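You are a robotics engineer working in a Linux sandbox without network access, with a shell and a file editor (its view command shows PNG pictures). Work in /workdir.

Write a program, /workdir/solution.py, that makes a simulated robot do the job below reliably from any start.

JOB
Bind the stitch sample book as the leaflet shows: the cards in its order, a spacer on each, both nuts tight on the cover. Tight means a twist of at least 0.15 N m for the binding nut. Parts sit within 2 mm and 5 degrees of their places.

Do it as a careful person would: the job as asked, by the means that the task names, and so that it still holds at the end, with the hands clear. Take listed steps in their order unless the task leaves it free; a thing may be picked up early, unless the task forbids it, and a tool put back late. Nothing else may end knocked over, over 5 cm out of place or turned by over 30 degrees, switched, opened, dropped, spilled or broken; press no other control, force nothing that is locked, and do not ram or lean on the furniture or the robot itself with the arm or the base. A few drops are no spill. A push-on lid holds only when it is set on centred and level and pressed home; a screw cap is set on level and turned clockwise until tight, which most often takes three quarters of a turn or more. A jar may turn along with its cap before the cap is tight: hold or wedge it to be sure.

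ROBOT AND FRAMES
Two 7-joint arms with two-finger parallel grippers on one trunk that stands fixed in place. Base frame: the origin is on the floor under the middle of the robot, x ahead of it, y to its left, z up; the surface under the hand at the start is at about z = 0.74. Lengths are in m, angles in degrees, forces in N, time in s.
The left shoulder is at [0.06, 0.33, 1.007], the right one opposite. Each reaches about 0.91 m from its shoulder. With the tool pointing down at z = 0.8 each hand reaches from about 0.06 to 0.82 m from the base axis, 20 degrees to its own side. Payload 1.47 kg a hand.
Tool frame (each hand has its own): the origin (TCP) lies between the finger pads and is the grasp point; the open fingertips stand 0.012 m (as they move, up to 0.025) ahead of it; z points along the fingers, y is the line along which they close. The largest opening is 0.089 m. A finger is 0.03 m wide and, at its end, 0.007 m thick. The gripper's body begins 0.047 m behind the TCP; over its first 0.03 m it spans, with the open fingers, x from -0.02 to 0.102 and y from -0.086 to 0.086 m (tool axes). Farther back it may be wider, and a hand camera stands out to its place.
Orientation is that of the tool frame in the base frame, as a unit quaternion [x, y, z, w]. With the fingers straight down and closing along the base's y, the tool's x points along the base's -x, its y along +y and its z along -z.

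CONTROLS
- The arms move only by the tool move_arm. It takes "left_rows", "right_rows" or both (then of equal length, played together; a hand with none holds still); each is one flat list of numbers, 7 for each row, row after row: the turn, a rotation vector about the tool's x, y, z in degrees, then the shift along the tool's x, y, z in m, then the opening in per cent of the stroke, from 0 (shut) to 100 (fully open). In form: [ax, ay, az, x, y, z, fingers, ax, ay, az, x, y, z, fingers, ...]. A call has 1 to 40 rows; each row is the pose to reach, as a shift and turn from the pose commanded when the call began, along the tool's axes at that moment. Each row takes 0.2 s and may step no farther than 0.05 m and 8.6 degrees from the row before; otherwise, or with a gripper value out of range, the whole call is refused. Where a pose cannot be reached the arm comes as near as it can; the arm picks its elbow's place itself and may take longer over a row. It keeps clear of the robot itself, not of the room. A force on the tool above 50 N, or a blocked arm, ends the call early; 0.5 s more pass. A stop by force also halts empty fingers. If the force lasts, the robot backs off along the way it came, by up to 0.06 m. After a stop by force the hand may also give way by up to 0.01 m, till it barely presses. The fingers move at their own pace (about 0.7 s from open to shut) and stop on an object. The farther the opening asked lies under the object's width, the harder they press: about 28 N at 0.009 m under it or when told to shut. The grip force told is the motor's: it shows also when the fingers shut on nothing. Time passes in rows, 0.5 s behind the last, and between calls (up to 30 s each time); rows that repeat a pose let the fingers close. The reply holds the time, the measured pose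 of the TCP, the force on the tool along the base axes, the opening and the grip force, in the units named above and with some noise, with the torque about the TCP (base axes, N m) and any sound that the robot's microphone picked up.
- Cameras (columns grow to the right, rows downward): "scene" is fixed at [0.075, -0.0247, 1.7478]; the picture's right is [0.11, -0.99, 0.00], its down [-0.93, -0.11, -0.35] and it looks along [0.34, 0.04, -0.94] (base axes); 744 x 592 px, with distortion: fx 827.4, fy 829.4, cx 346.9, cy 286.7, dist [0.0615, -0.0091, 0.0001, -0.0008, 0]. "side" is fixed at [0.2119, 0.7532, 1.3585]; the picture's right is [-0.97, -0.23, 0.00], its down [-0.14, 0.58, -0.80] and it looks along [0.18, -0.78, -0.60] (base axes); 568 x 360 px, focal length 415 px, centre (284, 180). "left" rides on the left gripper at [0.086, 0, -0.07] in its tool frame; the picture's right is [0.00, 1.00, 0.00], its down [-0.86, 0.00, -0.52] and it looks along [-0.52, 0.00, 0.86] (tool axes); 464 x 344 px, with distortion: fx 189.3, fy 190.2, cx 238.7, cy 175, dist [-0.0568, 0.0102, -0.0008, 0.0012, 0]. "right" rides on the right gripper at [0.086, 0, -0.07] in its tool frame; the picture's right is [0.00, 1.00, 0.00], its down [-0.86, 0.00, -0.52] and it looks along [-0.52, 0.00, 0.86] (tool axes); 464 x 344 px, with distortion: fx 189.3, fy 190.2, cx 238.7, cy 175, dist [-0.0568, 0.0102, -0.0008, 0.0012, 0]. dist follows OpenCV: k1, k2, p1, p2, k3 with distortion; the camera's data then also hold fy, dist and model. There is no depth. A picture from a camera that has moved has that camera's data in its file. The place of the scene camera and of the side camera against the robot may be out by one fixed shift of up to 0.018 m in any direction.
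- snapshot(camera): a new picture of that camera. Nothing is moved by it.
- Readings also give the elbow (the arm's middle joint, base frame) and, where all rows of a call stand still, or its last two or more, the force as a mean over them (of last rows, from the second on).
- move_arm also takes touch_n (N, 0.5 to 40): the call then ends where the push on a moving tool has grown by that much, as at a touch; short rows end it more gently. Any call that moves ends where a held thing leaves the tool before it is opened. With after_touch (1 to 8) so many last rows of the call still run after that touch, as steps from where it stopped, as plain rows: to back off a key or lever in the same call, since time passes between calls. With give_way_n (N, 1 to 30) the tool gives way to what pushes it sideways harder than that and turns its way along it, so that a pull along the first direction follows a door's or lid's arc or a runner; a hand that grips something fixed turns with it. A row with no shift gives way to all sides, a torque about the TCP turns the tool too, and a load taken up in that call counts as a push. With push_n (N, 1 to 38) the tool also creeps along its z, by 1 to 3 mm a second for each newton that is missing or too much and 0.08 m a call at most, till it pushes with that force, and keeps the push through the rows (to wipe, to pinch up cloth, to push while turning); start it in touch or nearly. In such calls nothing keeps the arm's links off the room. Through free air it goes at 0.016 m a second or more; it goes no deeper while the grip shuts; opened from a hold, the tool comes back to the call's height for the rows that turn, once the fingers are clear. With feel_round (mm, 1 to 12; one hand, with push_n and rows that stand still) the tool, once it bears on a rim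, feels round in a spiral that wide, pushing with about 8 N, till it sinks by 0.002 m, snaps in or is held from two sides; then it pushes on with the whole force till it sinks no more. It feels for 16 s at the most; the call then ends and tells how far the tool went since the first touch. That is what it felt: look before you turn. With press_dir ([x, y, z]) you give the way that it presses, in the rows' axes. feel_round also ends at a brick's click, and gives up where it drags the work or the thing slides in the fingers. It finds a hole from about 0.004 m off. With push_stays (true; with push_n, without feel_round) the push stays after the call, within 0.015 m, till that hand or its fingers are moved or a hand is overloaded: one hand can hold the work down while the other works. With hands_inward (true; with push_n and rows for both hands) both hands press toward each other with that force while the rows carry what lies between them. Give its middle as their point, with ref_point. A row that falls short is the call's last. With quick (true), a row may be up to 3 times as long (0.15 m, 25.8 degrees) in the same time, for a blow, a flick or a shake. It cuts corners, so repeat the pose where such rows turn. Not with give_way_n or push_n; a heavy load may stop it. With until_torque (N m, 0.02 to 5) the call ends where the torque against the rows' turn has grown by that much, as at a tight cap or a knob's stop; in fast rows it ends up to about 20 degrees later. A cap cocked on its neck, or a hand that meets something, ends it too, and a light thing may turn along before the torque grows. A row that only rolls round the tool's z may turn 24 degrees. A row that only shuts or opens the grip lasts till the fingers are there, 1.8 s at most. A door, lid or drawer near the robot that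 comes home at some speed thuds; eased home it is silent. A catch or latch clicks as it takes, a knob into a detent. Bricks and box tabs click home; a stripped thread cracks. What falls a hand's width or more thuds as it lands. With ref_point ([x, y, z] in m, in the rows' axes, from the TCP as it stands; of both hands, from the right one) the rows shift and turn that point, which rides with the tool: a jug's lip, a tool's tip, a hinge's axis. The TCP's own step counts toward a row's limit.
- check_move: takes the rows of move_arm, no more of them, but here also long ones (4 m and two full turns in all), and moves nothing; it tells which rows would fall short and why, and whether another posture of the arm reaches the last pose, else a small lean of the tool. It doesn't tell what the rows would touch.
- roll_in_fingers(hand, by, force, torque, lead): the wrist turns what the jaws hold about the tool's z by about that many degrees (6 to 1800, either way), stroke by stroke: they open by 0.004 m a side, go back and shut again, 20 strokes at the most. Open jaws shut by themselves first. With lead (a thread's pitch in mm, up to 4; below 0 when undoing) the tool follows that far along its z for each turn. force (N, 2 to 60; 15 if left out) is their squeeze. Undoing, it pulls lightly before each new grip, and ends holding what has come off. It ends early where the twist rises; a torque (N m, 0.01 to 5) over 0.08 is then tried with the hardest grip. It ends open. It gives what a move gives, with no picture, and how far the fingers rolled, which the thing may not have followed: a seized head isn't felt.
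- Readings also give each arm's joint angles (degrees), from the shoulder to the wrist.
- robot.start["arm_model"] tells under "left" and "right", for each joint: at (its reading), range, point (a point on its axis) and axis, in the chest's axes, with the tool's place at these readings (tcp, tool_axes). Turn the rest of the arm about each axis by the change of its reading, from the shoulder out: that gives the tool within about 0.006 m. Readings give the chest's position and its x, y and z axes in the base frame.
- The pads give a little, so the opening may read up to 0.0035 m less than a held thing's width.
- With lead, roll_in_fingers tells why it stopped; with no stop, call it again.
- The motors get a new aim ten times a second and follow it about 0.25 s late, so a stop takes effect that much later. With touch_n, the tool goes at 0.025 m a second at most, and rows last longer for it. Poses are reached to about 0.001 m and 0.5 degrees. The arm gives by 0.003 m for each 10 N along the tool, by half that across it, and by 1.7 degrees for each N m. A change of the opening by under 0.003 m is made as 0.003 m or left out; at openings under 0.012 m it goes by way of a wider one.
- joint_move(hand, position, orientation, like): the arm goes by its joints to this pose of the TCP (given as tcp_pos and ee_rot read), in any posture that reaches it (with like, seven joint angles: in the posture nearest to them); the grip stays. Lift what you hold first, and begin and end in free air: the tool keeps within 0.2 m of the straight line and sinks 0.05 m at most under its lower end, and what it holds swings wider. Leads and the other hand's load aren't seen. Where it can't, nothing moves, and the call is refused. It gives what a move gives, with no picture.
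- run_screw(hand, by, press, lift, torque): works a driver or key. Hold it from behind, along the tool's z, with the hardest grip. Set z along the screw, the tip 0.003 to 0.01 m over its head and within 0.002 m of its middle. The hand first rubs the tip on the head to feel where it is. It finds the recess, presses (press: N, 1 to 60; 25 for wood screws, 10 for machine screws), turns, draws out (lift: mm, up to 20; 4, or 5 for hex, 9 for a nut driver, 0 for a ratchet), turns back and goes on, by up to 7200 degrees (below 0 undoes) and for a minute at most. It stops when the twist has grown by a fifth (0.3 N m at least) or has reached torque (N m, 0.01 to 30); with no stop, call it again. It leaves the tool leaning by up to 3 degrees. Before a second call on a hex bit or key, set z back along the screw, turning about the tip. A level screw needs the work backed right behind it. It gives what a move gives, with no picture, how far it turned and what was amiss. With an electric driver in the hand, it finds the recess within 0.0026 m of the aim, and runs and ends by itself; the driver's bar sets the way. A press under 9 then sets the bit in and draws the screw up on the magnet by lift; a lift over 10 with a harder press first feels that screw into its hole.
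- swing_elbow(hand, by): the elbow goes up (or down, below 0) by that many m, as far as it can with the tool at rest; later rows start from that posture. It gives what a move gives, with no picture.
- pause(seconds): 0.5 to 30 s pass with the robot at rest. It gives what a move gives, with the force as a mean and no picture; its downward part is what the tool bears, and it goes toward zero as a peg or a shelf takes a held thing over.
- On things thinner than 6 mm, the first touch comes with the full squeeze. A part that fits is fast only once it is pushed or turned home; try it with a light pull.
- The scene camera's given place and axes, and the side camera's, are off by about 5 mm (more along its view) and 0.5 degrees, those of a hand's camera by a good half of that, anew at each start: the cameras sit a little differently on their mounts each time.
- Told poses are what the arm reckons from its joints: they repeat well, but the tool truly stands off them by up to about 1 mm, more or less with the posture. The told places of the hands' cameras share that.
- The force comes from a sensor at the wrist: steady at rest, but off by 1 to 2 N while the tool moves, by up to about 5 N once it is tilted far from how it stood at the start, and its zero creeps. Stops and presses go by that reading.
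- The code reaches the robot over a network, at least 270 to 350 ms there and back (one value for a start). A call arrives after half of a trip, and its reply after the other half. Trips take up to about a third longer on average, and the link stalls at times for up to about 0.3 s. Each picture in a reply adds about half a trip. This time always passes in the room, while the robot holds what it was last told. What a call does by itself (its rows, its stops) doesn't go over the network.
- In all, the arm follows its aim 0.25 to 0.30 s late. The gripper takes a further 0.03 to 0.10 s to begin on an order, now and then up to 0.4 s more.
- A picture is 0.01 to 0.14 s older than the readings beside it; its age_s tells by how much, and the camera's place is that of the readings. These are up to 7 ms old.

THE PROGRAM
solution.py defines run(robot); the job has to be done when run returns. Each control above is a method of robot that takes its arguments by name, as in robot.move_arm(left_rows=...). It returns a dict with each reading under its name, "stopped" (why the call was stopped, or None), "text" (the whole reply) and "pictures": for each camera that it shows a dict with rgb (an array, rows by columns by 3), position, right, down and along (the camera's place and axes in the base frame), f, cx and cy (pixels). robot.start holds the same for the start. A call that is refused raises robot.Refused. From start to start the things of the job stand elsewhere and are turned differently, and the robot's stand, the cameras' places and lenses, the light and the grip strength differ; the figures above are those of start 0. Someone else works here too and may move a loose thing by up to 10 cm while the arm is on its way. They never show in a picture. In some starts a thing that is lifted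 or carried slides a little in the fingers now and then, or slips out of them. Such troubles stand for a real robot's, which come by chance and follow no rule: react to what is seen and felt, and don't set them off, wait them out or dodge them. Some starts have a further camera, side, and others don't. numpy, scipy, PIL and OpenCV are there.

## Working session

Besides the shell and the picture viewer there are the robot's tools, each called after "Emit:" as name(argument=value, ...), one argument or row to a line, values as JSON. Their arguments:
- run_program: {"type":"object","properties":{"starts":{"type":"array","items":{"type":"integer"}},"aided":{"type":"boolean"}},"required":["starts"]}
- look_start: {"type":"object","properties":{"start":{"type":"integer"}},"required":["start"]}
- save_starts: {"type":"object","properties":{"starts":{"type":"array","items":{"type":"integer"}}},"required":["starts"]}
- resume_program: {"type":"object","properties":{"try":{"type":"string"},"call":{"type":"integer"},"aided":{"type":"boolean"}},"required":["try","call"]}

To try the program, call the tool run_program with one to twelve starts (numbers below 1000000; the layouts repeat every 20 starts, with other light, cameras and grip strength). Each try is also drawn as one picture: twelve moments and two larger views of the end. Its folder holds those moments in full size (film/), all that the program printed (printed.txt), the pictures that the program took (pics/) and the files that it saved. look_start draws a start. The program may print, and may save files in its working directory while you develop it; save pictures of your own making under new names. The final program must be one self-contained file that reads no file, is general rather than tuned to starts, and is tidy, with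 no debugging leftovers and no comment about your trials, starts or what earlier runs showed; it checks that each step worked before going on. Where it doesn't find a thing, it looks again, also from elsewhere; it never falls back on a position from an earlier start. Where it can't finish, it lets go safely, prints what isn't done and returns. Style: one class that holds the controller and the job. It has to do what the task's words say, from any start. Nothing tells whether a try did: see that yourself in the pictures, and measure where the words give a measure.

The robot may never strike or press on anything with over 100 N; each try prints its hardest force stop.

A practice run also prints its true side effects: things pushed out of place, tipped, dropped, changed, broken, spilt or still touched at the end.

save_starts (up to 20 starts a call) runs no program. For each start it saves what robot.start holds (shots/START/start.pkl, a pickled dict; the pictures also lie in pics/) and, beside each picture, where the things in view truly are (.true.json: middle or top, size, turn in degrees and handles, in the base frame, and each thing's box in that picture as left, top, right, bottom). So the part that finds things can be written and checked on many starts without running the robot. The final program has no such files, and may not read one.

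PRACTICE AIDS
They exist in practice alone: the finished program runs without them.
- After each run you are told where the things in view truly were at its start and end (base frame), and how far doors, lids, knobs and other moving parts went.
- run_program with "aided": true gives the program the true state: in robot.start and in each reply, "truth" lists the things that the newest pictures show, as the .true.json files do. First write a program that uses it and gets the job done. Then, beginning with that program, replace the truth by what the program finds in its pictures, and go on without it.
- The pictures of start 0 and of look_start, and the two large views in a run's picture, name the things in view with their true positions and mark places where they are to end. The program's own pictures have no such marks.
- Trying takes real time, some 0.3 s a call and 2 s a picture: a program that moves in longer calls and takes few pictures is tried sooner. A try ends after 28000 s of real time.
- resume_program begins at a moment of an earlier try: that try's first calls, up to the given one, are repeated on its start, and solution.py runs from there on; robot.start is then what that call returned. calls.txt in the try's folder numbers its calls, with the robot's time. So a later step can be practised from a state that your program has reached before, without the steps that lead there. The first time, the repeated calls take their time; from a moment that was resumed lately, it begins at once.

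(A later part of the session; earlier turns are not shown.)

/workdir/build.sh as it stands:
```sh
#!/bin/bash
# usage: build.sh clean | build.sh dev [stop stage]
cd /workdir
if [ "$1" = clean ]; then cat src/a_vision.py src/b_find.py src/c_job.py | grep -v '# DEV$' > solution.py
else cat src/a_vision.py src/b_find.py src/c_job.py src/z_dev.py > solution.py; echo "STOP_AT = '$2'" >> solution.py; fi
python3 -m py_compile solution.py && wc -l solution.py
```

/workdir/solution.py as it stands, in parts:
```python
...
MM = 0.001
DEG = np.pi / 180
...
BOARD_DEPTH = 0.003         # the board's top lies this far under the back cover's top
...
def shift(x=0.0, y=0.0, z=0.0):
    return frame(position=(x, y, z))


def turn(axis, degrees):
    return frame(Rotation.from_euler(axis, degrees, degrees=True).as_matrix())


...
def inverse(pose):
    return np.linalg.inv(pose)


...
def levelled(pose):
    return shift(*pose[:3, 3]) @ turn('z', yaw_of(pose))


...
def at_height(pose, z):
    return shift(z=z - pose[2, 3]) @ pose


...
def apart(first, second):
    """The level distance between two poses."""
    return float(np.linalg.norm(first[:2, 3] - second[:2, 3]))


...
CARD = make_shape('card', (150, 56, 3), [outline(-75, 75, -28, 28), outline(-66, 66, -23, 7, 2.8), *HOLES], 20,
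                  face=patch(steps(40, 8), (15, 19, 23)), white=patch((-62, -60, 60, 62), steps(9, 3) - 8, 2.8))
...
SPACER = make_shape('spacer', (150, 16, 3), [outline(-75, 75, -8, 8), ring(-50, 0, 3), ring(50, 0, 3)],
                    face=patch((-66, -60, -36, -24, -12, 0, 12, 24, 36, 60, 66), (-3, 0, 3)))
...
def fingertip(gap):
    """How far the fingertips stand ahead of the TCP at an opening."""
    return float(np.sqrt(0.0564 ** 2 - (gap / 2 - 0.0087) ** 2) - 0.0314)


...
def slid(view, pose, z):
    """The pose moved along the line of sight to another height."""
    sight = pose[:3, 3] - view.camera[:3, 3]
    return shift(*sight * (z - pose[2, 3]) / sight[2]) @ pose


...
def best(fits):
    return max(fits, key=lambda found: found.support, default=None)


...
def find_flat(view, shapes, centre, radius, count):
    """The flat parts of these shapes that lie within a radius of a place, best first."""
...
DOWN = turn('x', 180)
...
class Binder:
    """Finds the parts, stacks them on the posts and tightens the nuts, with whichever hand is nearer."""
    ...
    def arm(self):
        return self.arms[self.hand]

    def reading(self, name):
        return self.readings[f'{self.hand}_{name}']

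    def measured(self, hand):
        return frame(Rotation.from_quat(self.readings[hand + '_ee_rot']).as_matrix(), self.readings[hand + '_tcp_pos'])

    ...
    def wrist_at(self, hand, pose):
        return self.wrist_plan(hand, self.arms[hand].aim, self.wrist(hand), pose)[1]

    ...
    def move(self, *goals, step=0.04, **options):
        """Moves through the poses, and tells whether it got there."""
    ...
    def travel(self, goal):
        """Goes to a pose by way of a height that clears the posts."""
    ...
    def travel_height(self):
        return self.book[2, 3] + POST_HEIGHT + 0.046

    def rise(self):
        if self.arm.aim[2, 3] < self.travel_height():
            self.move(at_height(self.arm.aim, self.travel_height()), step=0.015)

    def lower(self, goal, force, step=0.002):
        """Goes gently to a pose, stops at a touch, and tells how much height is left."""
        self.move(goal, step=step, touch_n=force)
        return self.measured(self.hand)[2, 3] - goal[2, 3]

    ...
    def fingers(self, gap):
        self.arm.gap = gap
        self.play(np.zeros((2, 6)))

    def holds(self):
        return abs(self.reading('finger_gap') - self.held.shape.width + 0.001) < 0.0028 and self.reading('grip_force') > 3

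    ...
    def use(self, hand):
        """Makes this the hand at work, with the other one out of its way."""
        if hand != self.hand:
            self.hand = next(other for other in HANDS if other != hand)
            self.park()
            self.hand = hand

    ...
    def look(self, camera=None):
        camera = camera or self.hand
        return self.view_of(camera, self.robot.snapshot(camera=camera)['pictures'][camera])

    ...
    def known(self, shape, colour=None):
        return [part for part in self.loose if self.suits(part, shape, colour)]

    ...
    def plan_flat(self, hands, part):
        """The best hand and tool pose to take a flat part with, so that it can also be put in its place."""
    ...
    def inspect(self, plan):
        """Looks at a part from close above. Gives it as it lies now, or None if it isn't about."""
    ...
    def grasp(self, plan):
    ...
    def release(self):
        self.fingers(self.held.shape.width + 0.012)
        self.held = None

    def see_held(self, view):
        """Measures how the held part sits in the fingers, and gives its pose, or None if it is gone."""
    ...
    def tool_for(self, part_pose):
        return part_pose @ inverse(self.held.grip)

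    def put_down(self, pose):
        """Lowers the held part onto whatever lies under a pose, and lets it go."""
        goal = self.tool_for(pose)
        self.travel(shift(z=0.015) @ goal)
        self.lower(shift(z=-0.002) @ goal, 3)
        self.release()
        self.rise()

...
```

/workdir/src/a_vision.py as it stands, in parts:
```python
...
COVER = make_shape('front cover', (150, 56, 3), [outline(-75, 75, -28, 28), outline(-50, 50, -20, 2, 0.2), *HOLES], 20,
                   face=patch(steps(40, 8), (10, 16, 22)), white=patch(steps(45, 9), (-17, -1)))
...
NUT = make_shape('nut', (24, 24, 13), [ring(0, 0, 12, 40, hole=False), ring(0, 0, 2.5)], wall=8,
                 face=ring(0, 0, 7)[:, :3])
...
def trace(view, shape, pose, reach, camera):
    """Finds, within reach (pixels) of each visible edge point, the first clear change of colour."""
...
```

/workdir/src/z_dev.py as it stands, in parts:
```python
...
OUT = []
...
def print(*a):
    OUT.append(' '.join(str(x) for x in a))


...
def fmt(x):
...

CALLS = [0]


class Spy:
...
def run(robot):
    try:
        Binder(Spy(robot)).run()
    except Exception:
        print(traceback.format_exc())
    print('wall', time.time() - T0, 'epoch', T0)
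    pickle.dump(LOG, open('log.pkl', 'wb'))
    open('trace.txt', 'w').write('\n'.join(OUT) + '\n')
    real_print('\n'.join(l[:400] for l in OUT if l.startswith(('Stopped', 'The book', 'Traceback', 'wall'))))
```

View /workdir/runs/009_start0/film.png

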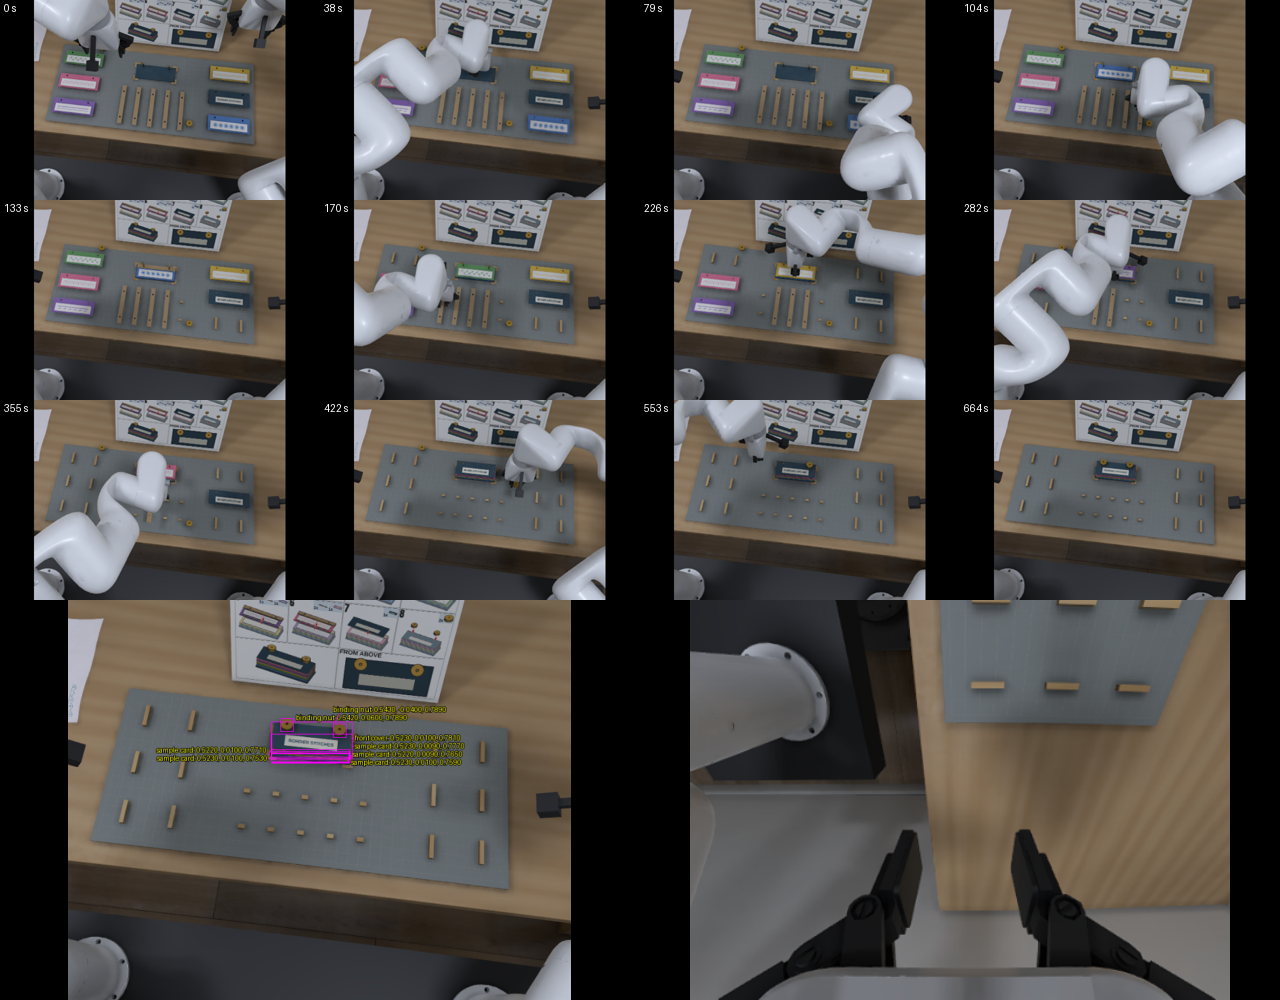

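```bash
cd /workdir; cat > dev/tr.sh <<'E'
#!/bin/bash
# usage: tr.sh run from-pattern lines [width]
sed -n "/$2/,\$p" runs/$1/trace.txt | sed -n "$3p" | sed "s/stopped in row/row/; s/(left hand)://; s/(right hand)://; s/; the commanded pose is now the measured one//; s/the torque grew by the amount asked/TORQUE/; s/ w[0-9]* / /; s/{'touch_n': \([0-9.]*\)}/t\1/; s/{'until_torque': \([0-9.]*\)}/q\1/; s/  */ /g" | cut -c1-${4:-190}
E
chmod +x dev/tr.sh; for s in 0 8; do echo == $s; dev/tr.sh 009_start$s 'STAGE stacked' '1,300' | grep -E 'TORQUE|^nut|^held|^post|^inspect' | grep -v ^stroke; done; echo == 2;  dev/tr.sh 009_start2 'STAGE stacked' '1,400' | grep -E 'TORQUE|^nut|^held|^post|^inspect|^stroke|left the'
```

```text
== 0
inspect nut [353.6 -132.5 751.7 | 6.69 -3.46 -89.71] ((0.77 [334.6 -134.0 758.4 | 3.54 -6.64 -90.06] 6.777))
inspect nut [484.0 -144.9 760.0 | 0.00 0.00 -89.81] ((0.8 [483.1 -145.9 759.9 | 1.04 7.91 -179.77] 5.081))
held nut 0.81 [-0.1 0.0 0.1 | 0.00 1.84 0.00] [543.4 -126.3 827.1 | 1.74 -2.65 89.83]
post [0.4 0.1 0.0 | 0.00 0.00 0.00]
held nut 0.79 [-0.2 0.1 0.1 | -0.00 0.10 -0.00] [544.1 -40.2 801.6 | 1.66 -2.69 89.83]
 #240 t514 r n15 (0.544 -0.0391 0.8137) y28 j30 e[0.1 -0.6 -0.3 | 0.04 -0.13 -0.58] F(0.5 -0.6 0.5) Tz-0.04 g22.0/11 q0.1 row 10 TORQUE 
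 #242 t523 r n38 (0.5438 -0.0392 0.8135) y-14 j69 e[-0.4 -0.3 -0.1 | -0.01 -0.19 -0.10] F(0 -0.8 0) Tz-0.08 g22.4/27 q0.26 row 18 TORQUE 
nut ((0.74 [-0.5 -0.4 2.0 | 4.57 3.73 119.58] 4.885))
inspect nut [623.6 237.0 761.1 | 3.64 3.95 60.09] ((0.75 [603.7 235.5 759.3 | -3.54 -0.35 -0.03] 3.553))
held nut 0.73 [-0.6 -0.3 0.1 | 0.00 0.47 -0.00] [542.8 148.2 827.9 | -2.26 -2.82 -90.06]
post [-0.9 -0.4 0.0 | 0.00 0.00 0.00]
held nut 0.61 [0.9 -0.2 -0.0 | -0.00 0.08 -0.00] [542.3 61.0 801.0 | -2.19 -2.76 -90.07]
 #279 t622 l n15 (0.5426 0.0602 0.814) y-75 j7 e[0.4 -0.3 -0.4 | 0.23 -0.05 -0.56] F(-0.6 -0.2 -0.9) Tz-0.10 g22.4/11 q0.1 row 10 TORQUE 
 #281 t628 l n38 (0.5426 0.0605 0.8143) y-95 j27 e[-0.1 -0.3 -0.6 | 0.36 0.08 -0.00] F(-0.4 -0.5 -0.9) Tz-0.10 g22.0/26 q0.26 row 10 TORQUE 
nut ((0.69 [0.8 -0.4 -0.2 | 3.14 -3.12 -89.92] 3.982))
nut ((0.7 [0.6 0.1 -0.2 | 2.81 -1.91 -120.05] 2.812))
 #297 t654 r n38 (0.5433 -0.0399 0.8133) y74 j-14 e[0.2 -0.4 0.3 | 0.06 0.08 0.01] F(-0.1 -1 0.4) Tz-0.08 g22.4/28 q0.26 row 9 TORQUE 
== 8
inspect nut [325.9 -23.9 757.9 | 5.89 -2.72 29.61] ((0.78 [323.0 -25.1 753.7 | -2.55 -1.40 -30.17] 2.879))
held nut 0.53 [0.3 -0.2 0.0 | 0.00 0.36 0.00] [591.8 -2.8 827.0 | -1.23 -2.84 -89.68]
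post [0.2 0.1 0.0 | 0.00 0.00 0.00]
held nut 0.73 [-0.1 -0.0 0.1 | -0.00 0.92 0.00] [592.0 -89.4 801.2 | -0.39 -1.85 -89.84]
 #236 t519 l n15 (0.5923 -0.09 0.8141) y-61 j21 e[0.4 0.1 -0.7 | 0.17 -0.02 0.13] F(-0.2 0.4 -0.2) Tz0.06 g21.8/10 q0.1 row 9 TORQUE 
 #238 t526 l n38 (0.5922 -0.0901 0.8142) y-89 j47 e[0.4 -0.0 -0.7 | 0.11 -0.08 -0.04] F(0.2 0.6 -0.3) Tz-0.05 g22.2/21 q0.26 row 12 TORQUE 
nut ((0.72 [0.2 -0.5 0.3 | -2.87 -0.18 89.97] 2.593))
inspect nut [631.2 109.0 754.6 | 0.07 -6.36 -120.13] ((0.72 [630.1 107.6 760.2 | 2.18 10.83 179.54] 7.04))
inspect nut [532.0 115.1 760.0 | 0.00 0.00 -89.98] ((0.79 [533.9 115.3 758.8 | -2.84 2.61 30.27] 3.811))
held nut 0.58 [-0.8 -0.2 0.1 | -0.00 1.39 -0.00] [591.6 98.1 827.1 | -3.08 -0.31 -89.79]
post [0.9 -0.1 0.0 | 0.00 0.00 0.00]
held nut 0.67 [0.0 -0.1 0.0 | 0.00 0.01 0.00] [593.3 10.8 800.3 | -2.94 -0.42 -90.11]
 #286 t644 l n15 (0.5926 0.0098 0.8129) y-65 j30 e[-0.1 0.4 0.5 | 0.21 -0.14 0.63] F(-1 0.6 -0.2) Tz-0.12 g22.2/10 q0.1 row 11 TORQUE 
 #288 t651 l n38 (0.5929 0.0092 0.8136) y-94 j55 e[0.6 0.1 -0.3 | 0.15 -0.05 -0.09] F(0.2 0.4 -0.2) Tz-0.08 g21.8/21 q0.26 row 13 TORQUE 
nut ((0.7 [0.7 0.4 -0.2 | 2.44 -4.78 -149.87] 3.959))
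nut ((0.76 [0.7 -0.3 0.1 | -2.94 0.16 89.97] 2.655))
 #303 t672 l n38 (0.5924 -0.0906 0.8138) y-95 j50 e[-0.1 -0.4 0.1 | -0.07 -0.06 -0.07] F(-0.1 0.6 -0.2) Tz-0.01 g22.2/22 q0.26 row 4 TORQUE 
== 2
inspect nut [404.1 -247.2 757.5 | 20.48 -0.27 -0.05] ((0.85 [398.5 -256.6 760.2 | 6.12 -0.41 -0.04] 6.138))
inspect nut [532.5 -244.7 759.8 | -0.00 -0.00 -90.31] ((0.79 [535.4 -244.6 759.1 | 6.45 0.20 0.00] 6.454))
inspect nut [532.5 -244.7 759.8 | -0.00 -0.00 -90.31] ((0.77 [534.8 -244.0 760.7 | 6.55 0.50 0.00] 6.57))
inspect nut [532.5 -244.7 759.8 | -0.00 -0.00 -90.31] ((0.75 [535.1 -244.9 759.0 | 5.27 -0.22 0.00] 5.27))
held nut 0 [0.1 -0.2 0.1 | -0.00 1.48 0.00] [592.3 -226.0 826.3 | 2.68 -3.14 90.14]
inspect nut [535.1 -244.9 759.0 | 5.27 -0.22 0.00] ((0.84 [536.3 -245.5 758.5 | 5.33 -0.37 -0.03] 5.338))
held nut 0.75 [-0.1 -0.2 0.2 | -0.00 2.61 0.00] [593.5 -225.9 826.4 | 1.72 -2.04 89.99]
post [0.9 0.4 0.0 | 0.00 0.00 0.00]
held nut 0.72 [0.1 -0.1 0.1 | 0.00 0.31 -0.00] [594.1 -140.7 800.2 | 1.60 -2.05 89.99]
stroke 315.3 None
stroke 315 None
stroke 314.6 None
stroke 315 None
stroke 315.5 None
stroke 315.6 None
 #294 t629 r n15 (0.5937 -0.1393 0.8131) y35 j17 e[-0.1 -0.7 0.0 | -0.11 -0.19 0.73] F(0.8 0.7 -0.3) Tz-0.06 g22.0/11 q0.1 row 9 TORQUE 
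stroke 164.4 row 9 TORQUE
 #296 t637 r n38 (0.5935 -0.1397 0.813) y4 j45 e[-0.6 -0.1 0.1 | 0.02 -0.09 0.08] F(0.6 0 -0.5) Tz-0.08 g22.3/27 q0.26 row 13 TORQUE 
stroke 29 row 13 TORQUE
nut ((0.55 [-0.0 0.4 -0.9 | -0.25 -2.13 -149.73] 1.584))
inspect nut [676.8 129.2 754.3 | 31.15 30.87 86.01] ()
inspect nut [678.2 129.6 751.3 | 30.82 30.65 86.10] ((0.62 [665.6 115.9 750.3 | 20.00 16.30 59.80] 24.62))
inspect nut [532.4 64.3 759.8 | -0.00 -0.00 -90.16] ((0.58 [531.8 63.3 761.7 | -2.22 -1.05 -0.09] 2.453))
held nut 0.44 [-0.6 -0.1 0.0 | -0.00 -1.17 0.00] [592.2 47.7 826.5 | -1.84 -3.48 -90.00]
inspect nut [531.8 63.3 761.7 | -2.22 -1.05 -0.09] ((0.68 [531.3 65.4 759.0 | -4.90 0.89 0.00] 4.975))
held nut 0.21 [4.8 -0.1 4.5 | -0.00 -0.43 0.00] [592.4 42.2 831.1 | -4.50 -3.09 -90.06]
inspect nut [531.3 65.4 759.0 | -4.90 0.89 0.00] ((0.62 [530.6 64.8 758.1 | 4.96 7.47 60.22] 8.555))
inspect nut [532.4 64.3 759.8 | -0.00 -0.00 -90.16] ((0.62 [530.0 64.2 758.4 | 0.10 4.38 30.35] 4.334))
held nut 0.38 [-0.8 -0.1 0.0 | -0.00 -0.04 -0.00] [591.7 47.3 826.9 | -4.16 2.45 -90.09]
inspect nut [530.0 64.2 758.4 | 0.10 4.38 30.35] ((0.7 [529.3 63.5 760.4 | -3.42 -0.91 -0.08] 3.535))
held nut 0.22 [2.7 -0.1 3.0 | 0.00 -1.15 0.00] [592.1 43.8 829.5 | -3.01 -4.30 -89.82]
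```

```bash
cd /workdir; for s in 0 2 3 5 8; do echo == $s; grep -c '^jig' runs/009_start$s/trace.txt; grep -E 'left the tool|ASTRAY' runs/009_start$s/trace.txt | cut -c1-170; grep -E '^seated' runs/009_start$s/trace.txt | awk '{printf "%s/%s/%.1f ", substr($2,1,1), $(NF-8), $NF*1000} END {print ""}'; done; dev/tr.sh 009_start5 'STAGE ready' '1,400' | grep -E '^inspect spacer'| cut -c1-260
```

```text
== 0
11
c/0.97/1.5 s/0.86/1.8 c/0.64/1.5 s/0.93/2.0 c/0.94/2.7 s/0.85/2.3 c/0.76/1.5 s/0.78/1.0 c/0.9/1.2 s/0.72/0.6 f/0.93/1.8 
== 2
11
c/0.98/1.1 s/0.86/1.9 c/0.69/0.1 s/0.74/2.4 c/0.96/1.7 s/0.92/1.2 c/0.85/1.6 s/0.71/0.9 c/0.87/1.3 s/0.65/0.7 f/0.87/1.2 
== 3
9
   #76 t177 w236 l n6 (0.4302 0.1198 0.8051) y0 j5 e[-0.4 -0.3 -0.6 | 0.00 -0.07 0.00] F(-0.2 0.2 0.3) Tz-0.01 g9.0/0   stopped in row 2 (left hand): the held thing left 
   #117 t259 w343 r n6 (0.4315 -0.0428 0.8352) y-0 j21 e[0.2 -0.7 -0.6 | 0.02 0.13 0.06] F(0.2 -0.4 0.6) Tz0.01 g9.0/0   stopped in row 4 (right hand): the held thing lef
   #125 t270 w356 r n6 (0.4301 -0.0421 0.8052) y-0 j19 e[-0.7 -0.4 -0.4 | -0.00 0.12 0.10] F(-0.2 -0.1 0.4) Tz0.01 g9.0/0   stopped in row 2 (right hand): the held thing 
   #133 t282 w370 r n6 (0.4304 -0.0432 0.805) y-0 j18 e[-0.6 -0.3 -0.2 | -0.00 0.05 -0.09] F(0.7 -0.3 0.1) Tz0.02 g9.0/0   stopped in row 2 (right hand): the held thing l
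   #182 t374 w491 l n15 (0.582 0.0096 0.8309) y90 j-88 e[0.2 1.0 -0.2 | 0.16 -0.00 -0.04] F(0.4 0.2 -0.1) Tz-0.01 g9.0/0   stopped in row 14 (left hand): the held thing l
c/0.95/1.6 s/0.8/1.9 c/0.86/1.6 s/0.86/1.5 c/0.93/1.6 s/0.85/1.9 c/0.96/1.6 s/0.87/1.2 c/0.94/4.2 c/0.92/4.1 c/0.92/4.1 
== 5
9
   #110 t250 w354 r n6 (0.3294 -0.1439 0.8051) y-0 j85 e[-0.0 -0.2 0.7 | 0.11 0.13 -0.04] F(0.2 0 -0.4) Tz-0.01 g8.6/0   stopped in row 2 (right hand): the held thing lef
   #189 t396 w581 r n15 (0.3475 -0.0887 0.837) y169 j-76 e[0.9 0.4 -0.1 | -0.06 0.17 -0.13] F(-0.2 0.4 -0.1) Tz0.00 g8.6/0   stopped in row 2 (right hand): the held thing
c/0.93/1.6 s/0.76/2.0 c/0.85/1.5 s/0.86/1.1 c/0.9/2.0 s/0.7/10.7 s/0.75/1.6 c/0.96/1.6 s/0.89/1.4 c/0.97/1.6 
== 8
11
c/0.99/1.3 s/0.9/2.2 c/0.85/1.3 s/0.9/1.5 c/0.96/1.4 s/0.77/2.3 c/0.89/1.1 s/0.73/2.0 c/0.93/1.0 s/0.81/0.8 f/0.92/0.6 
inspect spacer [324.5 -203.6 757.6 | -0.04 -0.05 0.38] ((0.91 [329.7 -199.0 759.4 | 0.01 -0.07 -0.19] 0.07472) (0.88 [329.6 -33.0 758.6 | 0.27 -0.02 -0.17] 0.27) (0.85 [329.2 -87.5 757.5 | 0
inspect spacer [322.9 17.1 757.2 | 0.00 -0.08 0.38] ((1 [330.8 19.8 759.1 | 0.00 0.15 -0.53] 0.1507) (0.99 [329.7 -90.5 759.2 | 0.00 0.20 -0.67] 0.2036) (0.96 [329.1 -146.1 758.9 | 0.03 0.07
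inspect spacer [324.0 -148.5 757.2 | -0.02 -0.02 0.36] ((0.9 [329.5 -33.7 758.8 | 0.13 -0.00 -0.13] 0.135) (0.78 [329.5 -144.1 759.4 | 0.00 -0.06 -0.27] 0.06493))
inspect spacer [329.5 -144.1 759.4 | 0.00 -0.06 -0.27] ((0.89 [329.5 -143.6 759.6 | -0.00 -0.13 -0.39] 0.1323) (0.81 [329.7 -33.7 759.0 | 0.54 -0.38 -0.36] 0.6555))
inspect spacer [323.2 -38.0 757.6 | -0.00 -0.08 0.38] ((1 [331.2 -35.2 759.1 | -0.01 0.18 -0.56] 0.1754) (0.98 [330.8 -90.2 759.2 | -0.05 0.02 -0.51] 0.05302))
inspect spacer [323.6 -93.3 757.5 | -0.01 -0.07 0.40] ((0.86 [329.5 -89.4 759.2 | -0.00 0.04 -0.18] 0.03701))
```

```bash
cd /workdir; dev/tr.sh 009_start3 '#71 ' '1,16' 170; echo; dev/tr.sh 009_start3 '#113 ' '1,36' 170; echo;  dev/tr.sh 009_start5 '#106 ' '1,8' 170;  dev/tr.sh 009_start5 '#185 ' '1,8' 170
```

```text
 #71 t170 l n14 (0.428 0.1205 0.8377) y-0 j4 e[-0.3 0.1 -0.2 | -0.35 0.06 0.10] F(0 0.2 0) Tz-0.01 g36.5/0 
 #72 PIC 19 left
inspect spacer [428.3 120.7 758.1 | 0.12 -0.06 -0.25] ((1 [430.9 9.0 758.9 | 0.04 0.11 0.15] 0.1123) (1 [430.5 119.4 759.3 | -0.00 0.11 0.23] 0.1149) (0.97 [431.1 -46.3 7
 #73 t172 l n4 (0.4307 0.1194 0.8002) y0 j6 e[0.1 0.0 -0.2 | 0.00 -0.23 0.00] F(-0.3 0.2 0) Tz0.00 g36.5/0 
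 #74 t174 l n6 (0.4309 0.1198 0.7804) y0 j8 e[0.4 -0.4 -0.4 | 0.00 -0.23 0.00] F(0.4 0.3 0.2) Tz0.00 g36.5/0 t4 
 #75 t176 l n2 (0.4308 0.1197 0.7806) y0 j8 e[0.3 -0.3 -0.6 | 0.00 -0.23 0.00] F(0.3 0 0.2) Tz0.00 g16.0/19 
 #76 t177 l n6 (0.4302 0.1198 0.8051) y0 j5 e[-0.4 -0.3 -0.6 | 0.00 -0.07 0.00] F(-0.2 0.2 0.3) Tz-0.01 g9.0/0 row 2 the held thing left the tool 
 #77 t179 l n2 (0.4301 0.1197 0.8051) y0 j5 e[-0.4 -0.2 -0.5 | 0.00 -0.17 0.00] F(0 0.4 0.1) Tz-0.01 g27.5/0 
 #78 t181 l n5 (0.43 0.12 0.8379) y0 j2 e[-0.4 -0.4 -0.4 | 0.00 -0.14 0.00] F(0.1 0.1 -0.4) Tz-0.01 g27.5/0 
 #79 t182 l n3 (0.43 0.12 0.8379) y0 j2 e[-0.5 -0.6 -0.4 | 0.00 -0.23 0.00] F(0.1 0.2 -0.5) Tz-0.01 g35.5/0 
 #80 PIC 20 left
inspect spacer [430.5 119.4 759.3 | -0.00 0.11 0.23] ((1 [430.2 119.1 759.2 | -0.00 -0.02 0.34] 0.01641) (0.99 [430.7 9.0 758.9 | 0.04 0.03 0.21] 0.05114) (0.97 [431.0 -4
 #81 t185 l n4 (0.4302 0.12 0.8003) y0 j5 e[0.0 -0.9 -0.4 | 0.12 0.10 0.23] F(0 0.2 -0.3) Tz0.01 g35.5/0 
 #82 t187 l n6 (0.4297 0.1193 0.7796) y0 j7 e[-0.5 -0.2 0.3 | 0.12 0.10 0.23] F(0.2 0.2 -0.2) Tz-0.02 g35.5/0 t4 
 #83 t189 l n2 (0.4298 0.1192 0.7798) y0 j7 e[-0.4 -0.1 0.1 | 0.12 0.10 0.23] F(0 0.2 -0.2) Tz-0.01 g16.0/18 
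 #84 t191 l n6 (0.4299 0.1187 0.8376) y0 j2 e[-0.2 0.4 -0.1 | 0.09 0.08 0.18] F(-0.1 0.4 0) Tz0.00 g16.0/19 

 #113 PIC 28 right
inspect spacer [427.9 -44.8 757.6 | 0.01 -0.04 -0.17] ((0.98 [431.4 -43.5 760.1 | 0.00 -0.10 -0.15] 0.09658) (0.92 [431.3 66.9 759.2 | 0.05 0.14 -0.10] 0.1466))
 #114 t253 r n4 (0.4311 -0.0433 0.8011) y-0 j18 e[-0.2 -0.2 -0.3 | -0.12 0.02 0.08] F(0.6 -0.7 -0.1) Tz0.01 g36.5/0 
 #115 t255 r n6 (0.4316 -0.0435 0.7814) y-0 j15 e[0.2 -0.0 -0.6 | -0.12 0.02 0.08] F(0.3 -0.3 0.2) Tz0.01 g36.5/0 t4 
 #116 t257 r n2 (0.4313 -0.0435 0.7812) y-0 j15 e[-0.1 -0.0 -0.4 | -0.12 0.02 0.08] F(0.2 -0.3 0.2) Tz0.01 g16.0/17 
 #117 t259 r n6 (0.4315 -0.0428 0.8352) y-0 j21 e[0.2 -0.7 -0.6 | 0.02 0.13 0.06] F(0.2 -0.4 0.6) Tz0.01 g9.0/0 row 4 the held thing left the tool 
 #118 t260 r n2 (0.4315 -0.0427 0.8355) y-0 j22 e[0.1 -0.7 -0.7 | 0.02 -0.01 0.05] F(0.7 -0.7 0.7) Tz0.01 g27.5/0 
 #119 t262 r n3 (0.4314 -0.0429 0.8372) y-0 j22 e[-0.0 -0.3 0.3 | 0.01 -0.01 0.04] F(0.8 -0.7 0.1) Tz0.01 g28.2/0 
 #120 t263 r n3 (0.4314 -0.0429 0.8372) y-0 j22 e[0.0 -0.6 0.3 | -0.00 0.02 0.08] F(1 -0.5 0.2) Tz0.01 g35.5/0 
 #121 PIC 29 right
inspect spacer [431.4 -43.5 760.1 | 0.00 -0.10 -0.15] ((0.97 [430.8 -42.6 760.0 | 0.00 -0.11 -0.10] 0.1141) (0.91 [430.9 66.9 759.1 | 0.05 0.01 -0.20] 0.05483))
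 #122 t266 r n4 (0.4312 -0.0423 0.8004) y-0 j18 e[0.4 -0.3 0.3 | -0.12 0.00 0.13] F(0.5 -0.3 0.2) Tz0.01 g35.8/0 
 #123 t268 r n5 (0.4313 -0.0422 0.781) y-0 j16 e[0.5 -0.4 -0.3 | -0.00 0.00 0.13] F(0.6 -0.7 0.2) Tz0.01 g35.5/0 t4 
 #124 t269 r n2 (0.431 -0.0423 0.7808) y-0 j16 e[0.2 -0.3 -0.1 | -0.00 0.00 0.13] F(0.5 -0.5 0.1) Tz0.02 g16.0/18 
 #125 t270 r n6 (0.4301 -0.0421 0.8052) y-0 j19 e[-0.7 -0.4 -0.4 | -0.00 0.12 0.10] F(-0.2 -0.1 0.4) Tz0.01 g9.0/0 row 2 the held thing left the tool 
 #126 t272 r n2 (0.4305 -0.0423 0.8053) y-0 j19 e[-0.2 -0.1 -0.4 | -0.00 -0.02 0.08] F(0.4 -0.3 0.1) Tz0.01 g27.5/0 
 #127 t274 r n5 (0.4301 -0.0423 0.8377) y-0 j23 e[-0.6 -0.1 -0.2 | -0.00 0.10 0.07] F(0.6 -0.3 -0.3) Tz0.01 g27.5/0 
 #128 t275 r n3 (0.4301 -0.0424 0.8376) y-0 j23 e[-0.7 -0.2 -0.1 | -0.00 0.12 0.13] F(0.7 0 -0.3) Tz0.01 g35.5/0 
 #129 PIC 30 right
inspect spacer [430.8 -42.6 760.0 | 0.00 -0.11 -0.10] ((0.95 [431.0 -43.4 759.8 | 0.00 -0.17 -0.32] 0.1674) (0.9 [431.0 66.6 759.2 | 0.08 0.06 -0.21] 0.1008))
 #130 t278 r n4 (0.431 -0.0434 0.8008) y-0 j18 e[0.1 0.0 -0.3 | -0.12 -0.05 -0.09] F(0.6 0.1 0.4) Tz0.01 g35.5/0 
 #131 t280 r n6 (0.4312 -0.0439 0.7808) y-0 j16 e[0.3 0.5 -0.3 | -0.12 -0.05 0.03] F(0.6 -0.5 0.2) Tz0.02 g35.5/0 t4 
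 #132 t281 r n2 (0.4311 -0.0438 0.781) y-0 j16 e[0.2 0.4 -0.5 | -0.00 0.06 0.03] F(0.6 -0.3 0.3) Tz0.02 g16.0/18 
 #133 t282 r n6 (0.4304 -0.0432 0.805) y-0 j18 e[-0.6 -0.3 -0.2 | -0.00 0.05 -0.09] F(0.7 -0.3 0.1) Tz0.02 g9.0/0 row 2 the held thing left the tool 
 #134 t284 r n2 (0.4304 -0.0432 0.805) y-0 j18 e[-0.5 -0.2 -0.2 | -0.12 0.04 -0.07] F(0.5 -0.1 0.2) Tz0.01 g27.5/0 
 #135 t286 r n5 (0.4307 -0.0439 0.8373) y-0 j23 e[-0.1 0.5 0.2 | 0.02 0.03 -0.06] F(0.6 -0.5 0.3) Tz0.02 g27.5/0 
 #136 t287 r n3 (0.4306 -0.044 0.8372) y-0 j23 e[-0.3 0.6 0.3 | -0.12 0.06 -0.09] F(0.5 -0.5 0.4) Tz0.02 g35.5/0 
 #137 PIC 31 right
inspect spacer [431.0 -43.4 759.8 | 0.00 -0.17 -0.32] ((0.96 [431.1 66.7 759.2 | 0.06 0.09 -0.13] 0.1052) (0.91 [431.0 -44.5 760.1 | -0.01 -0.14 -0.39] 0.1383))
 #138 t290 r n4 (0.4311 -0.0444 0.8012) y-0 j18 e[0.2 -0.1 -0.5 | -0.11 0.09 -0.16] F(0.7 -0.3 -0.1) Tz0.02 g35.5/0 
 #139 t292 r n6 (0.4312 -0.0443 0.7811) y-0 j16 e[0.3 -0.2 -0.4 | -0.11 0.09 -0.16] F(0.7 -0.4 0.3) Tz0.02 g35.5/0 t4 
 #140 t293 r n2 (0.4313 -0.0434 0.7832) y-0 j16 e[0.4 -1.1 -2.5 | 0.01 0.09 -0.16] F(0.1 0.1 5.2) Tz0.01 g9.3/0 
 #141 t295 r n2 (0.4311 -0.0435 0.7833) y-0 j17 e[0.1 -0.8 -2.1 | -0.11 -0.04 -0.01] F(0.8 0.2 0.2) Tz0.01 g28.5/0 
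 #142 t297 r n6 (0.4306 -0.0443 0.8362) y-0 j23 e[-0.4 0.2 1.3 | -0.09 -0.03 -0.01] F(0.7 -0.6 0.4) Tz0.02 g28.5/0 
 #143 t298 r n3 (0.4306 -0.0442 0.8371) y-0 j24 e[-0.3 -0.3 0.4 | -0.11 -0.02 -0.04] F(0.9 -0.8 0.4) Tz0.02 g36.5/0 
 #144 PIC 32 right

 #106 PIC 27 right
inspect spacer [324.0 -148.5 757.2 | -0.02 -0.02 0.36] ((0.9 [329.5 -33.7 758.8 | 0.13 -0.00 -0.13] 0.135) (0.78 [329.5 -144.1 759.4 | 0.00 -0.06 -0.27] 0.06493))
 #107 t245 r n4 (0.3286 -0.1437 0.7998) y-0 j85 e[-0.8 -0.4 0.3 | -0.11 0.16 -0.04] F(-0.2 0 0.1) Tz-0.01 g36.4/0 
 #108 t247 r n5 (0.3293 -0.1441 0.7803) y-0 j86 e[-0.2 0.0 -0.2 | -0.11 0.16 -0.04] F(0.2 0.1 -0.2) Tz-0.01 g36.4/0 t4 
 #109 t249 r n2 (0.3292 -0.1442 0.7806) y-0 j86 e[-0.3 0.1 -0.5 | -0.00 0.16 -0.04] F(0.2 0 0.1) Tz-0.01 g15.8/15 
 #110 t250 r n6 (0.3294 -0.1439 0.8051) y-0 j85 e[-0.0 -0.2 0.7 | 0.11 0.13 -0.04] F(0.2 0 -0.4) Tz-0.01 g8.6/0 row 2 the held thing left the tool 
 #111 t252 r n2 (0.3292 -0.1437 0.805) y-0 j85 e[-0.2 -0.4 0.6 | -0.02 0.11 -0.03] F(0.1 0.1 -0.3) Tz-0.01 g28.1/0 
 #112 t254 r n5 (0.3287 -0.1439 0.8367) y-0 j83 e[-0.7 -0.1 0.3 | -0.02 0.08 -0.02] F(0.2 -0.1 -0.2) Tz-0.01 g28.1/0 
 #185 t389 r n4 (0.328 -0.089 0.8012) y180 j-84 e[1.6 0.4 -1.3 | -0.00 0.08 -0.06] F(0 0.2 -0.1) Tz0.00 g36.0/0 
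 #186 t391 r n6 (0.3286 -0.0884 0.7805) y180 j-84 e[0.9 1.0 -0.6 | -0.00 0.08 -0.06] F(-0.2 0.3 -0.1) Tz-0.01 g36.0/0 t4 
 #187 t393 r n2 (0.3294 -0.089 0.7807) y180 j-84 e[0.1 0.4 -0.8 | -0.12 0.08 -0.06] F(-0.2 0.1 0.3) Tz0.00 g15.8/16 
 #188 t395 r n6 (0.329 -0.0893 0.8368) y180 j-84 e[0.5 -0.0 0.2 | 0.02 0.06 -0.05] F(0 0.2 -0.4) Tz0.00 g15.8/14 
 #189 t396 r n15 (0.3475 -0.0887 0.837) y169 j-76 e[0.9 0.4 -0.1 | -0.06 0.17 -0.13] F(-0.2 0.4 -0.1) Tz0.00 g8.6/0 row 2 the held thing left the tool 
 #190 PIC 46 right
held spacer 0.47 [-11.4 0.5 -4.4 | 0.02 -9.78 -0.25] [336.4 -86.3 811.1 | -0.95 -9.59 -11.53]
 #191 t399 r n3 (0.3477 -0.0886 0.837) y169 j-76 e[0.6 0.4 -0.0 | -0.16 0.15 -0.11] F(-0.2 0.1 -0.3) Tz0.00 g8.6/0 
```

```bash
cd /workdir; mkdir -p exp; cat > dev/resume.py <<'E'
# usage: resume.py run stage expfile  -> builds solution.py that restores the binder's state and runs experiment(b)
import sys,base64,subprocess,zlib
run,stage,exp=sys.argv[1:4]
subprocess.run(['./build.sh','dev',''])
blob=base64.b64encode(zlib.compress(open(f'runs/{run}/state_{stage}.pkl','rb').read())).decode()
n=[l.split()[-1] for l in open(f'runs/{run}/trace.txt') if l.startswith('STAGE '+stage)][0]
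open('solution.py','a').write(f'''
import base64, zlib
def make(robot):
    b = Binder.__new__(Binder)
    vars(b).update(pickle.loads(zlib.decompress(base64.b64decode("{blob}"))))
    b.robot = robot
    CALLS[0] = {n}
    return SimpleNamespace(run=lambda: experiment(b))
'''+open(exp).read())
print('resume at call',n,len(blob))
E
python3 - <<'E'
p='/workdir/src/z_dev.py';s=open(p).read()
s=s.replace("        Binder(Spy(robot)).run()","        make(Spy(robot)).run()").replace("CALLS = [0]\n","CALLS = [0]\nmake = Binder\n")
s=s.replace("'Traceback', 'wall')","'Traceback', 'wall', 'EXP')")
open(p,'w').write(s)
E
cat > exp/e1.py <<'E'
def experiment(b):
    b.use('right')
    board = b.arm.book[2, 3] - BOARD_DEPTH
    for shape, place in ((SPACER, shift(0.53, -0.15, board + 0.003)), (CARD, shift(0.53, -0.16, board + 0.003))):
        part = min(b.known(shape), key=lambda p: np.linalg.norm(p.pose[:2, 3] - (0.38, -0.2)))
        plan = b.plan_flat(['right'], part)
        part = b.inspect(plan)
        plan = b.plan_flat(['right'], part)
        plan.pose = plan.pose @ shift(z=0.002)
        print('EXP first', b.grasp(plan))
        home = part.pose
        goal = min((place, place @ turn('z', 180)), key=lambda p: abs(b.wrist_at('right', b.tool_for(p))))
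        b.put_down(goal)
        pose = goal
        trials = [(0, 0, 6), (0, 1.5, 6), (0, 0, 12), (0, 0, 4), (15, 0, 6), (15, 1.5, 6), (30, 0, 6), (30, 1.5, 12), (0, 3, 12)]
        if shape is CARD:
            trials = [(0, 0, 6), (0, 1.5, 12), (15, 0, 6), (30, 0, 6)]
        for lean, push, squeeze in trials + [None and 0 or (15, 0.7, 6)]:
            b.arm.gap = shape.width + 0.02
            down = min((turn('z', h) @ DOWN for h in (0, 180)), key=lambda d: abs(b.wrist_at('right', pose @ d)))
            b.travel(at_height(pose @ down, b.travel_height()))
            v = b.look()
            f = best(x for x in find_flat(v, (shape,), pose[:3, 3], 0.03, 4) if apart(x.pose, pose) < 0.035)
            if not f:
                print('EXP lost'); break
            pose = levelled(slid(v, f.pose, board + 0.003))
            down = min((turn('z', h) @ DOWN for h in (0, 180)), key=lambda d: abs(b.wrist_at('right', pose @ d)))
            gap = shape.width + 0.01
            b.arm.gap = gap
            tool = pose @ shift(z=-0.003) @ down @ turn('y', lean) @ shift(z=-fingertip(gap))
            tool = shift(z=0.015 * np.sin(lean * DEG)) @ tool
            b.travel(shift(z=0.01) @ tool)
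            left = b.lower(shift(z=-0.005) @ tool, 2.5, 0.002)
            z = b.measured('right')[2, 3]
            extra = (fingertip(shape.width) - fingertip(gap)) * np.cos(lean * DEG)
            b.move(at_height(b.arm.aim, z + extra - push * MM))
            b.fingers(shape.width - squeeze * MM)
            r0 = (b.reading('finger_gap'), b.reading('grip_force'), b.reading('wrist_force')[2], b.measured('right')[2, 3] - z - extra)
            b.held = SimpleNamespace(shape=shape, grip=inverse(b.measured('right')) @ pose, source=part)
            start = b.arm.aim
            res = [b.holds()]
            if res[-1]:
                b.move(shift(z=0.012) @ start, step=0.006); res.append(b.holds())
            if res[-1]:
                b.move(*(shift(0, y, 0.012) @ start for y in (0.015, -0.015) * 6), shift(z=0.012) @ start); res.append(b.holds())
            if res[-1]:
                b.see_held(b.look())
                b.lower(start, 3)
            print('EXP', shape.name, lean, push, squeeze, 'touch %.1f' % ((left - 0.005) * 1e3), fmt(r0), res, 'top seen %.1f' % ((f.pose[2, 3] - board) * 1e3))
            if shape is SPACER and (lean, push) == (15, 0.7) and res[-1]:
                b.rise(); b.put_down(home)
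            else:
                b.release(); b.rise()
E
python3 dev/resume.py 009_start0 ready exp/e1.py
```

```text
1401 solution.py
resume at call 23 10708
```

Emit:
resume_program(
  try="009_start0",
  call=23,
)

```text
start 0: the program ran to its end; ended at 70 s after 0 calls; force stops 0; side effects: none; picture: runs/010_start0/film.png
truly, at the start (base frame, m): sample card middle [0.348, -0.275, 0.758], turned -90.0 degrees; spacer strip middle [0.38, 0.12, 0.756], turned 0.0 degrees; sample card middle [0.548, 0.295, 0.758], turned -90.0 degrees; spacer strip middle [0.38, 0.065, 0.756], turned 0.0 degrees; sample card middle [0.548, -0.275, 0.758], turned -90.0 degrees; spacer strip middle [0.38, 0.01, 0.756], turned 0.0 degrees; sample card middle [0.348, 0.295, 0.758], turned -90.0 degrees; spacer strip middle [0.38, -0.045, 0.756], turned 0.0 degrees; sample card middle [0.448, 0.295, 0.758], turned -90.0 degrees; spacer strip middle [0.38, -0.1, 0.756], turned 0.0 degrees; front cover middle [0.448, -0.275, 0.756], turned -90.0 degrees; binding nut middle [0.604, 0.235, 0.752], turned -105.0 degrees; binding nut middle [0.335, -0.134, 0.752], turned -99.0 degrees; book parts board middle [0.448, 0.01, 0.747], turned -90.0 degrees; sample book leaflet middle [0.747, -0.022, 0.873], turned -90.0 degrees; back cover middle [0.523, 0.01, 0.768], turned -90.0 degrees
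truly, at the end (base frame, m): sample card middle [0.348, -0.275, 0.758], turned -90.0 degrees; spacer strip middle [0.38, 0.12, 0.756], turned 0.0 degrees; sample card middle [0.548, 0.295, 0.758], turned -90.0 degrees; spacer strip middle [0.38, 0.065, 0.756], turned 0.0 degrees; sample card middle [0.548, -0.275, 0.758], turned -90.0 degrees; spacer strip middle [0.38, 0.01, 0.756], turned 0.0 degrees; sample card middle [0.348, 0.295, 0.758], turned -90.0 degrees; spacer strip middle [0.38, -0.045, 0.756], turned 0.0 degrees; sample card middle [0.448, 0.295, 0.758], turned -90.0 degrees; spacer strip middle [0.38, -0.1, 0.756], turned 0.0 degrees; front cover middle [0.448, -0.275, 0.756], turned -90.0 degrees; binding nut middle [0.604, 0.235, 0.752], turned -105.0 degrees; binding nut middle [0.335, -0.134, 0.752], turned -99.0 degrees; back cover middle [0.523, 0.01, 0.768], turned -90.0 degrees; book parts board middle [0.448, 0.01, 0.747], turned -90.0 degrees; sample book leaflet middle [0.747, -0.022, 0.873], turned -90.0 degrees
Traceback (most recent call last):
  File "solution.py", line 1394, in run
    make(Spy(robot)).run()
    ~~~~~~~~~~~~~~~~~~~~^^
  File "solution.py", line 1409, in <lambda>
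    return SimpleNamespace(run=lambda: experiment(b))
                                       ~~~~~~~~~~^^^
  File "solution.py", line 1414, in experiment
    part = min(b.known(shape), key=lambda p: np.linalg.norm(p.pose[:2, 3
wall 82.36351037025452 epoch 1798133772.8810387
```

```bash
cd /workdir; python3 - <<'E'
p='dev/resume.py';s=open(p).read()
s=s.replace("    b.robot = robot\n","    b.robot = robot\n    for part in b.loose:\n        part.shape = next(s for s in (CARD, COVER, SPACER, NUT) if s.name == part.shape.name)\n")
open(p,'w').write(s)
p='src/z_dev.py';s=open(p).read()
s=s.replace("l[:400] for l in OUT","(l[-500:] if l.startswith('Trace') else l[:160]) for l in OUT")
open(p,'w').write(s)
E
python3 dev/resume.py 009_start0 ready exp/e1.py
```

```text
1401 solution.py
resume at call 23 10708
```

Emit:
resume_program(
  try="009_start0",
  call=23,
)

```text
start 0: the program ran to its end; ended at 439 s after 197 calls; force stops 0; side effects: none; picture: runs/011_start0/film.png
truly, at the start (base frame, m): sample card middle [0.348, -0.275, 0.758], turned -90.0 degrees; spacer strip middle [0.38, 0.12, 0.756], turned 0.0 degrees; sample card middle [0.548, 0.295, 0.758], turned -90.0 degrees; spacer strip middle [0.38, 0.065, 0.756], turned 0.0 degrees; sample card middle [0.548, -0.275, 0.758], turned -90.0 degrees; spacer strip middle [0.38, 0.01, 0.756], turned 0.0 degrees; sample card middle [0.348, 0.295, 0.758], turned -90.0 degrees; spacer strip middle [0.38, -0.045, 0.756], turned 0.0 degrees; sample card middle [0.448, 0.295, 0.758], turned -90.0 degrees; spacer strip middle [0.38, -0.1, 0.756], turned 0.0 degrees; front cover middle [0.448, -0.275, 0.756], turned -90.0 degrees; binding nut middle [0.604, 0.235, 0.752], turned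 -105.0 degrees; binding nut middle [0.335, -0.134, 0.752], turned -99.0 degrees; book parts board middle [0.448, 0.01, 0.747], turned -90.0 degrees; sample book leaflet middle [0.747, -0.022, 0.873], turned -90.0 degrees; back cover middle [0.523, 0.01, 0.768], turned -90.0 degrees
truly, at the end (base frame, m): sample card middle [0.528, -0.163, 0.749], turned 1.0 degrees; spacer strip middle [0.38, 0.12, 0.756], turned 0.0 degrees; sample card middle [0.548, 0.295, 0.758], turned -90.0 degrees; spacer strip middle [0.38, 0.065, 0.756], turned 0.0 degrees; sample card middle [0.55, -0.283, 0.758], turned -90.0 degrees; spacer strip middle [0.38, 0.01, 0.756], turned 0.0 degrees; sample card middle [0.348, 0.295, 0.758], turned -90.0 degrees; spacer strip middle [0.38, -0.045, 0.756], turned 0.0 degrees; sample card middle [0.448, 0.295, 0.758], turned -90.0 degrees; spacer strip middle [0.38, -0.099, 0.756], turned 0.0 degrees; front cover middle [0.448, -0.279, 0.756], turned -91.0 degrees; binding nut middle [0.604, 0.235, 0.752], turned -105.0 degrees; binding nut middle [0.335, -0.134, 0.752], turned -99.0 degrees; back cover middle [0.523, 0.01, 0.768], turned -90.0 degrees; book parts board middle [0.448, 0.01, 0.747], turned -90.0 degrees; sample book leaflet middle [0.747, -0.022, 0.873], turned -90.0 degrees
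EXP first True
EXP spacer 0 0 6 touch -0.8 (0.016 16.4 0.2 4.019e-05) [True, True, True] top seen 3.1
EXP spacer 0 1.5 6 touch -0.5 (0.016 17.4 3.2 -0.0001598) [True, np.False_] top seen 2.9
EXP spacer 0 0 12 touch -0.5 (0.016 28 0.3 0.0001402) [True, True, True] top seen 3.1
EXP spacer 0 0 4 touch -0.6 (0.016 10.4 0.4 -5.981e-05) [True, np.False_] top seen 3.0
EXP spacer 15 0 6 touch -0.3 (0.016 15.3 0.8 4.563e-05) [True, True, True] top seen 3.0
EXP spacer 15 1.5 6 touch -0.4 (0.016 14.7 5.2 -5.437e-05) [True, True, True] top seen 2.8
EXP spacer 30 0 6 touch -0.7 (0.016 15 0.8 6.16e-05) [True, True, True] top seen 3.0
EXP spacer 30 1.5 12 touch -0.9 (0.016 26.9 3.8 -3.84e-05) [True, True, True] top seen 3.1
EXP spacer 0 3 12 touch -0.8 (0.016 28.2 7 -5.981e-05) [True, True, True] top seen 2.9
EXP spacer 15 0.7 6 touch -0.5 (0.016 14.3 2.8 0.0001456) [True, True, True] top seen 3.0
EXP first True
EXP card 0 0 6 touch -0.6 (0.056 16.8 0.1 0.0003017) [True, True, True] top seen 3.1
EXP card 0 1.5 12 touch -0.6 (0.056 27.5 6 0.0001017) [True, True, True] top seen 3.1
EXP card 15 0 6 touch -0.8 (0.056 14.5 0.5 0.0003732) [True, True, True] top seen 3.1
EXP card 30 0 6 touch -1.0 (0.056 14.1 -0.1 0.0002828) [True, True, True] top seen 3.5
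EXP card 15 0.7 6 touch -0.4 (0.056 17 2.7 0.0001732) [True, True, True] top seen 3.0
wall 502.9514343738556 epoch 1798133890.2302697
```

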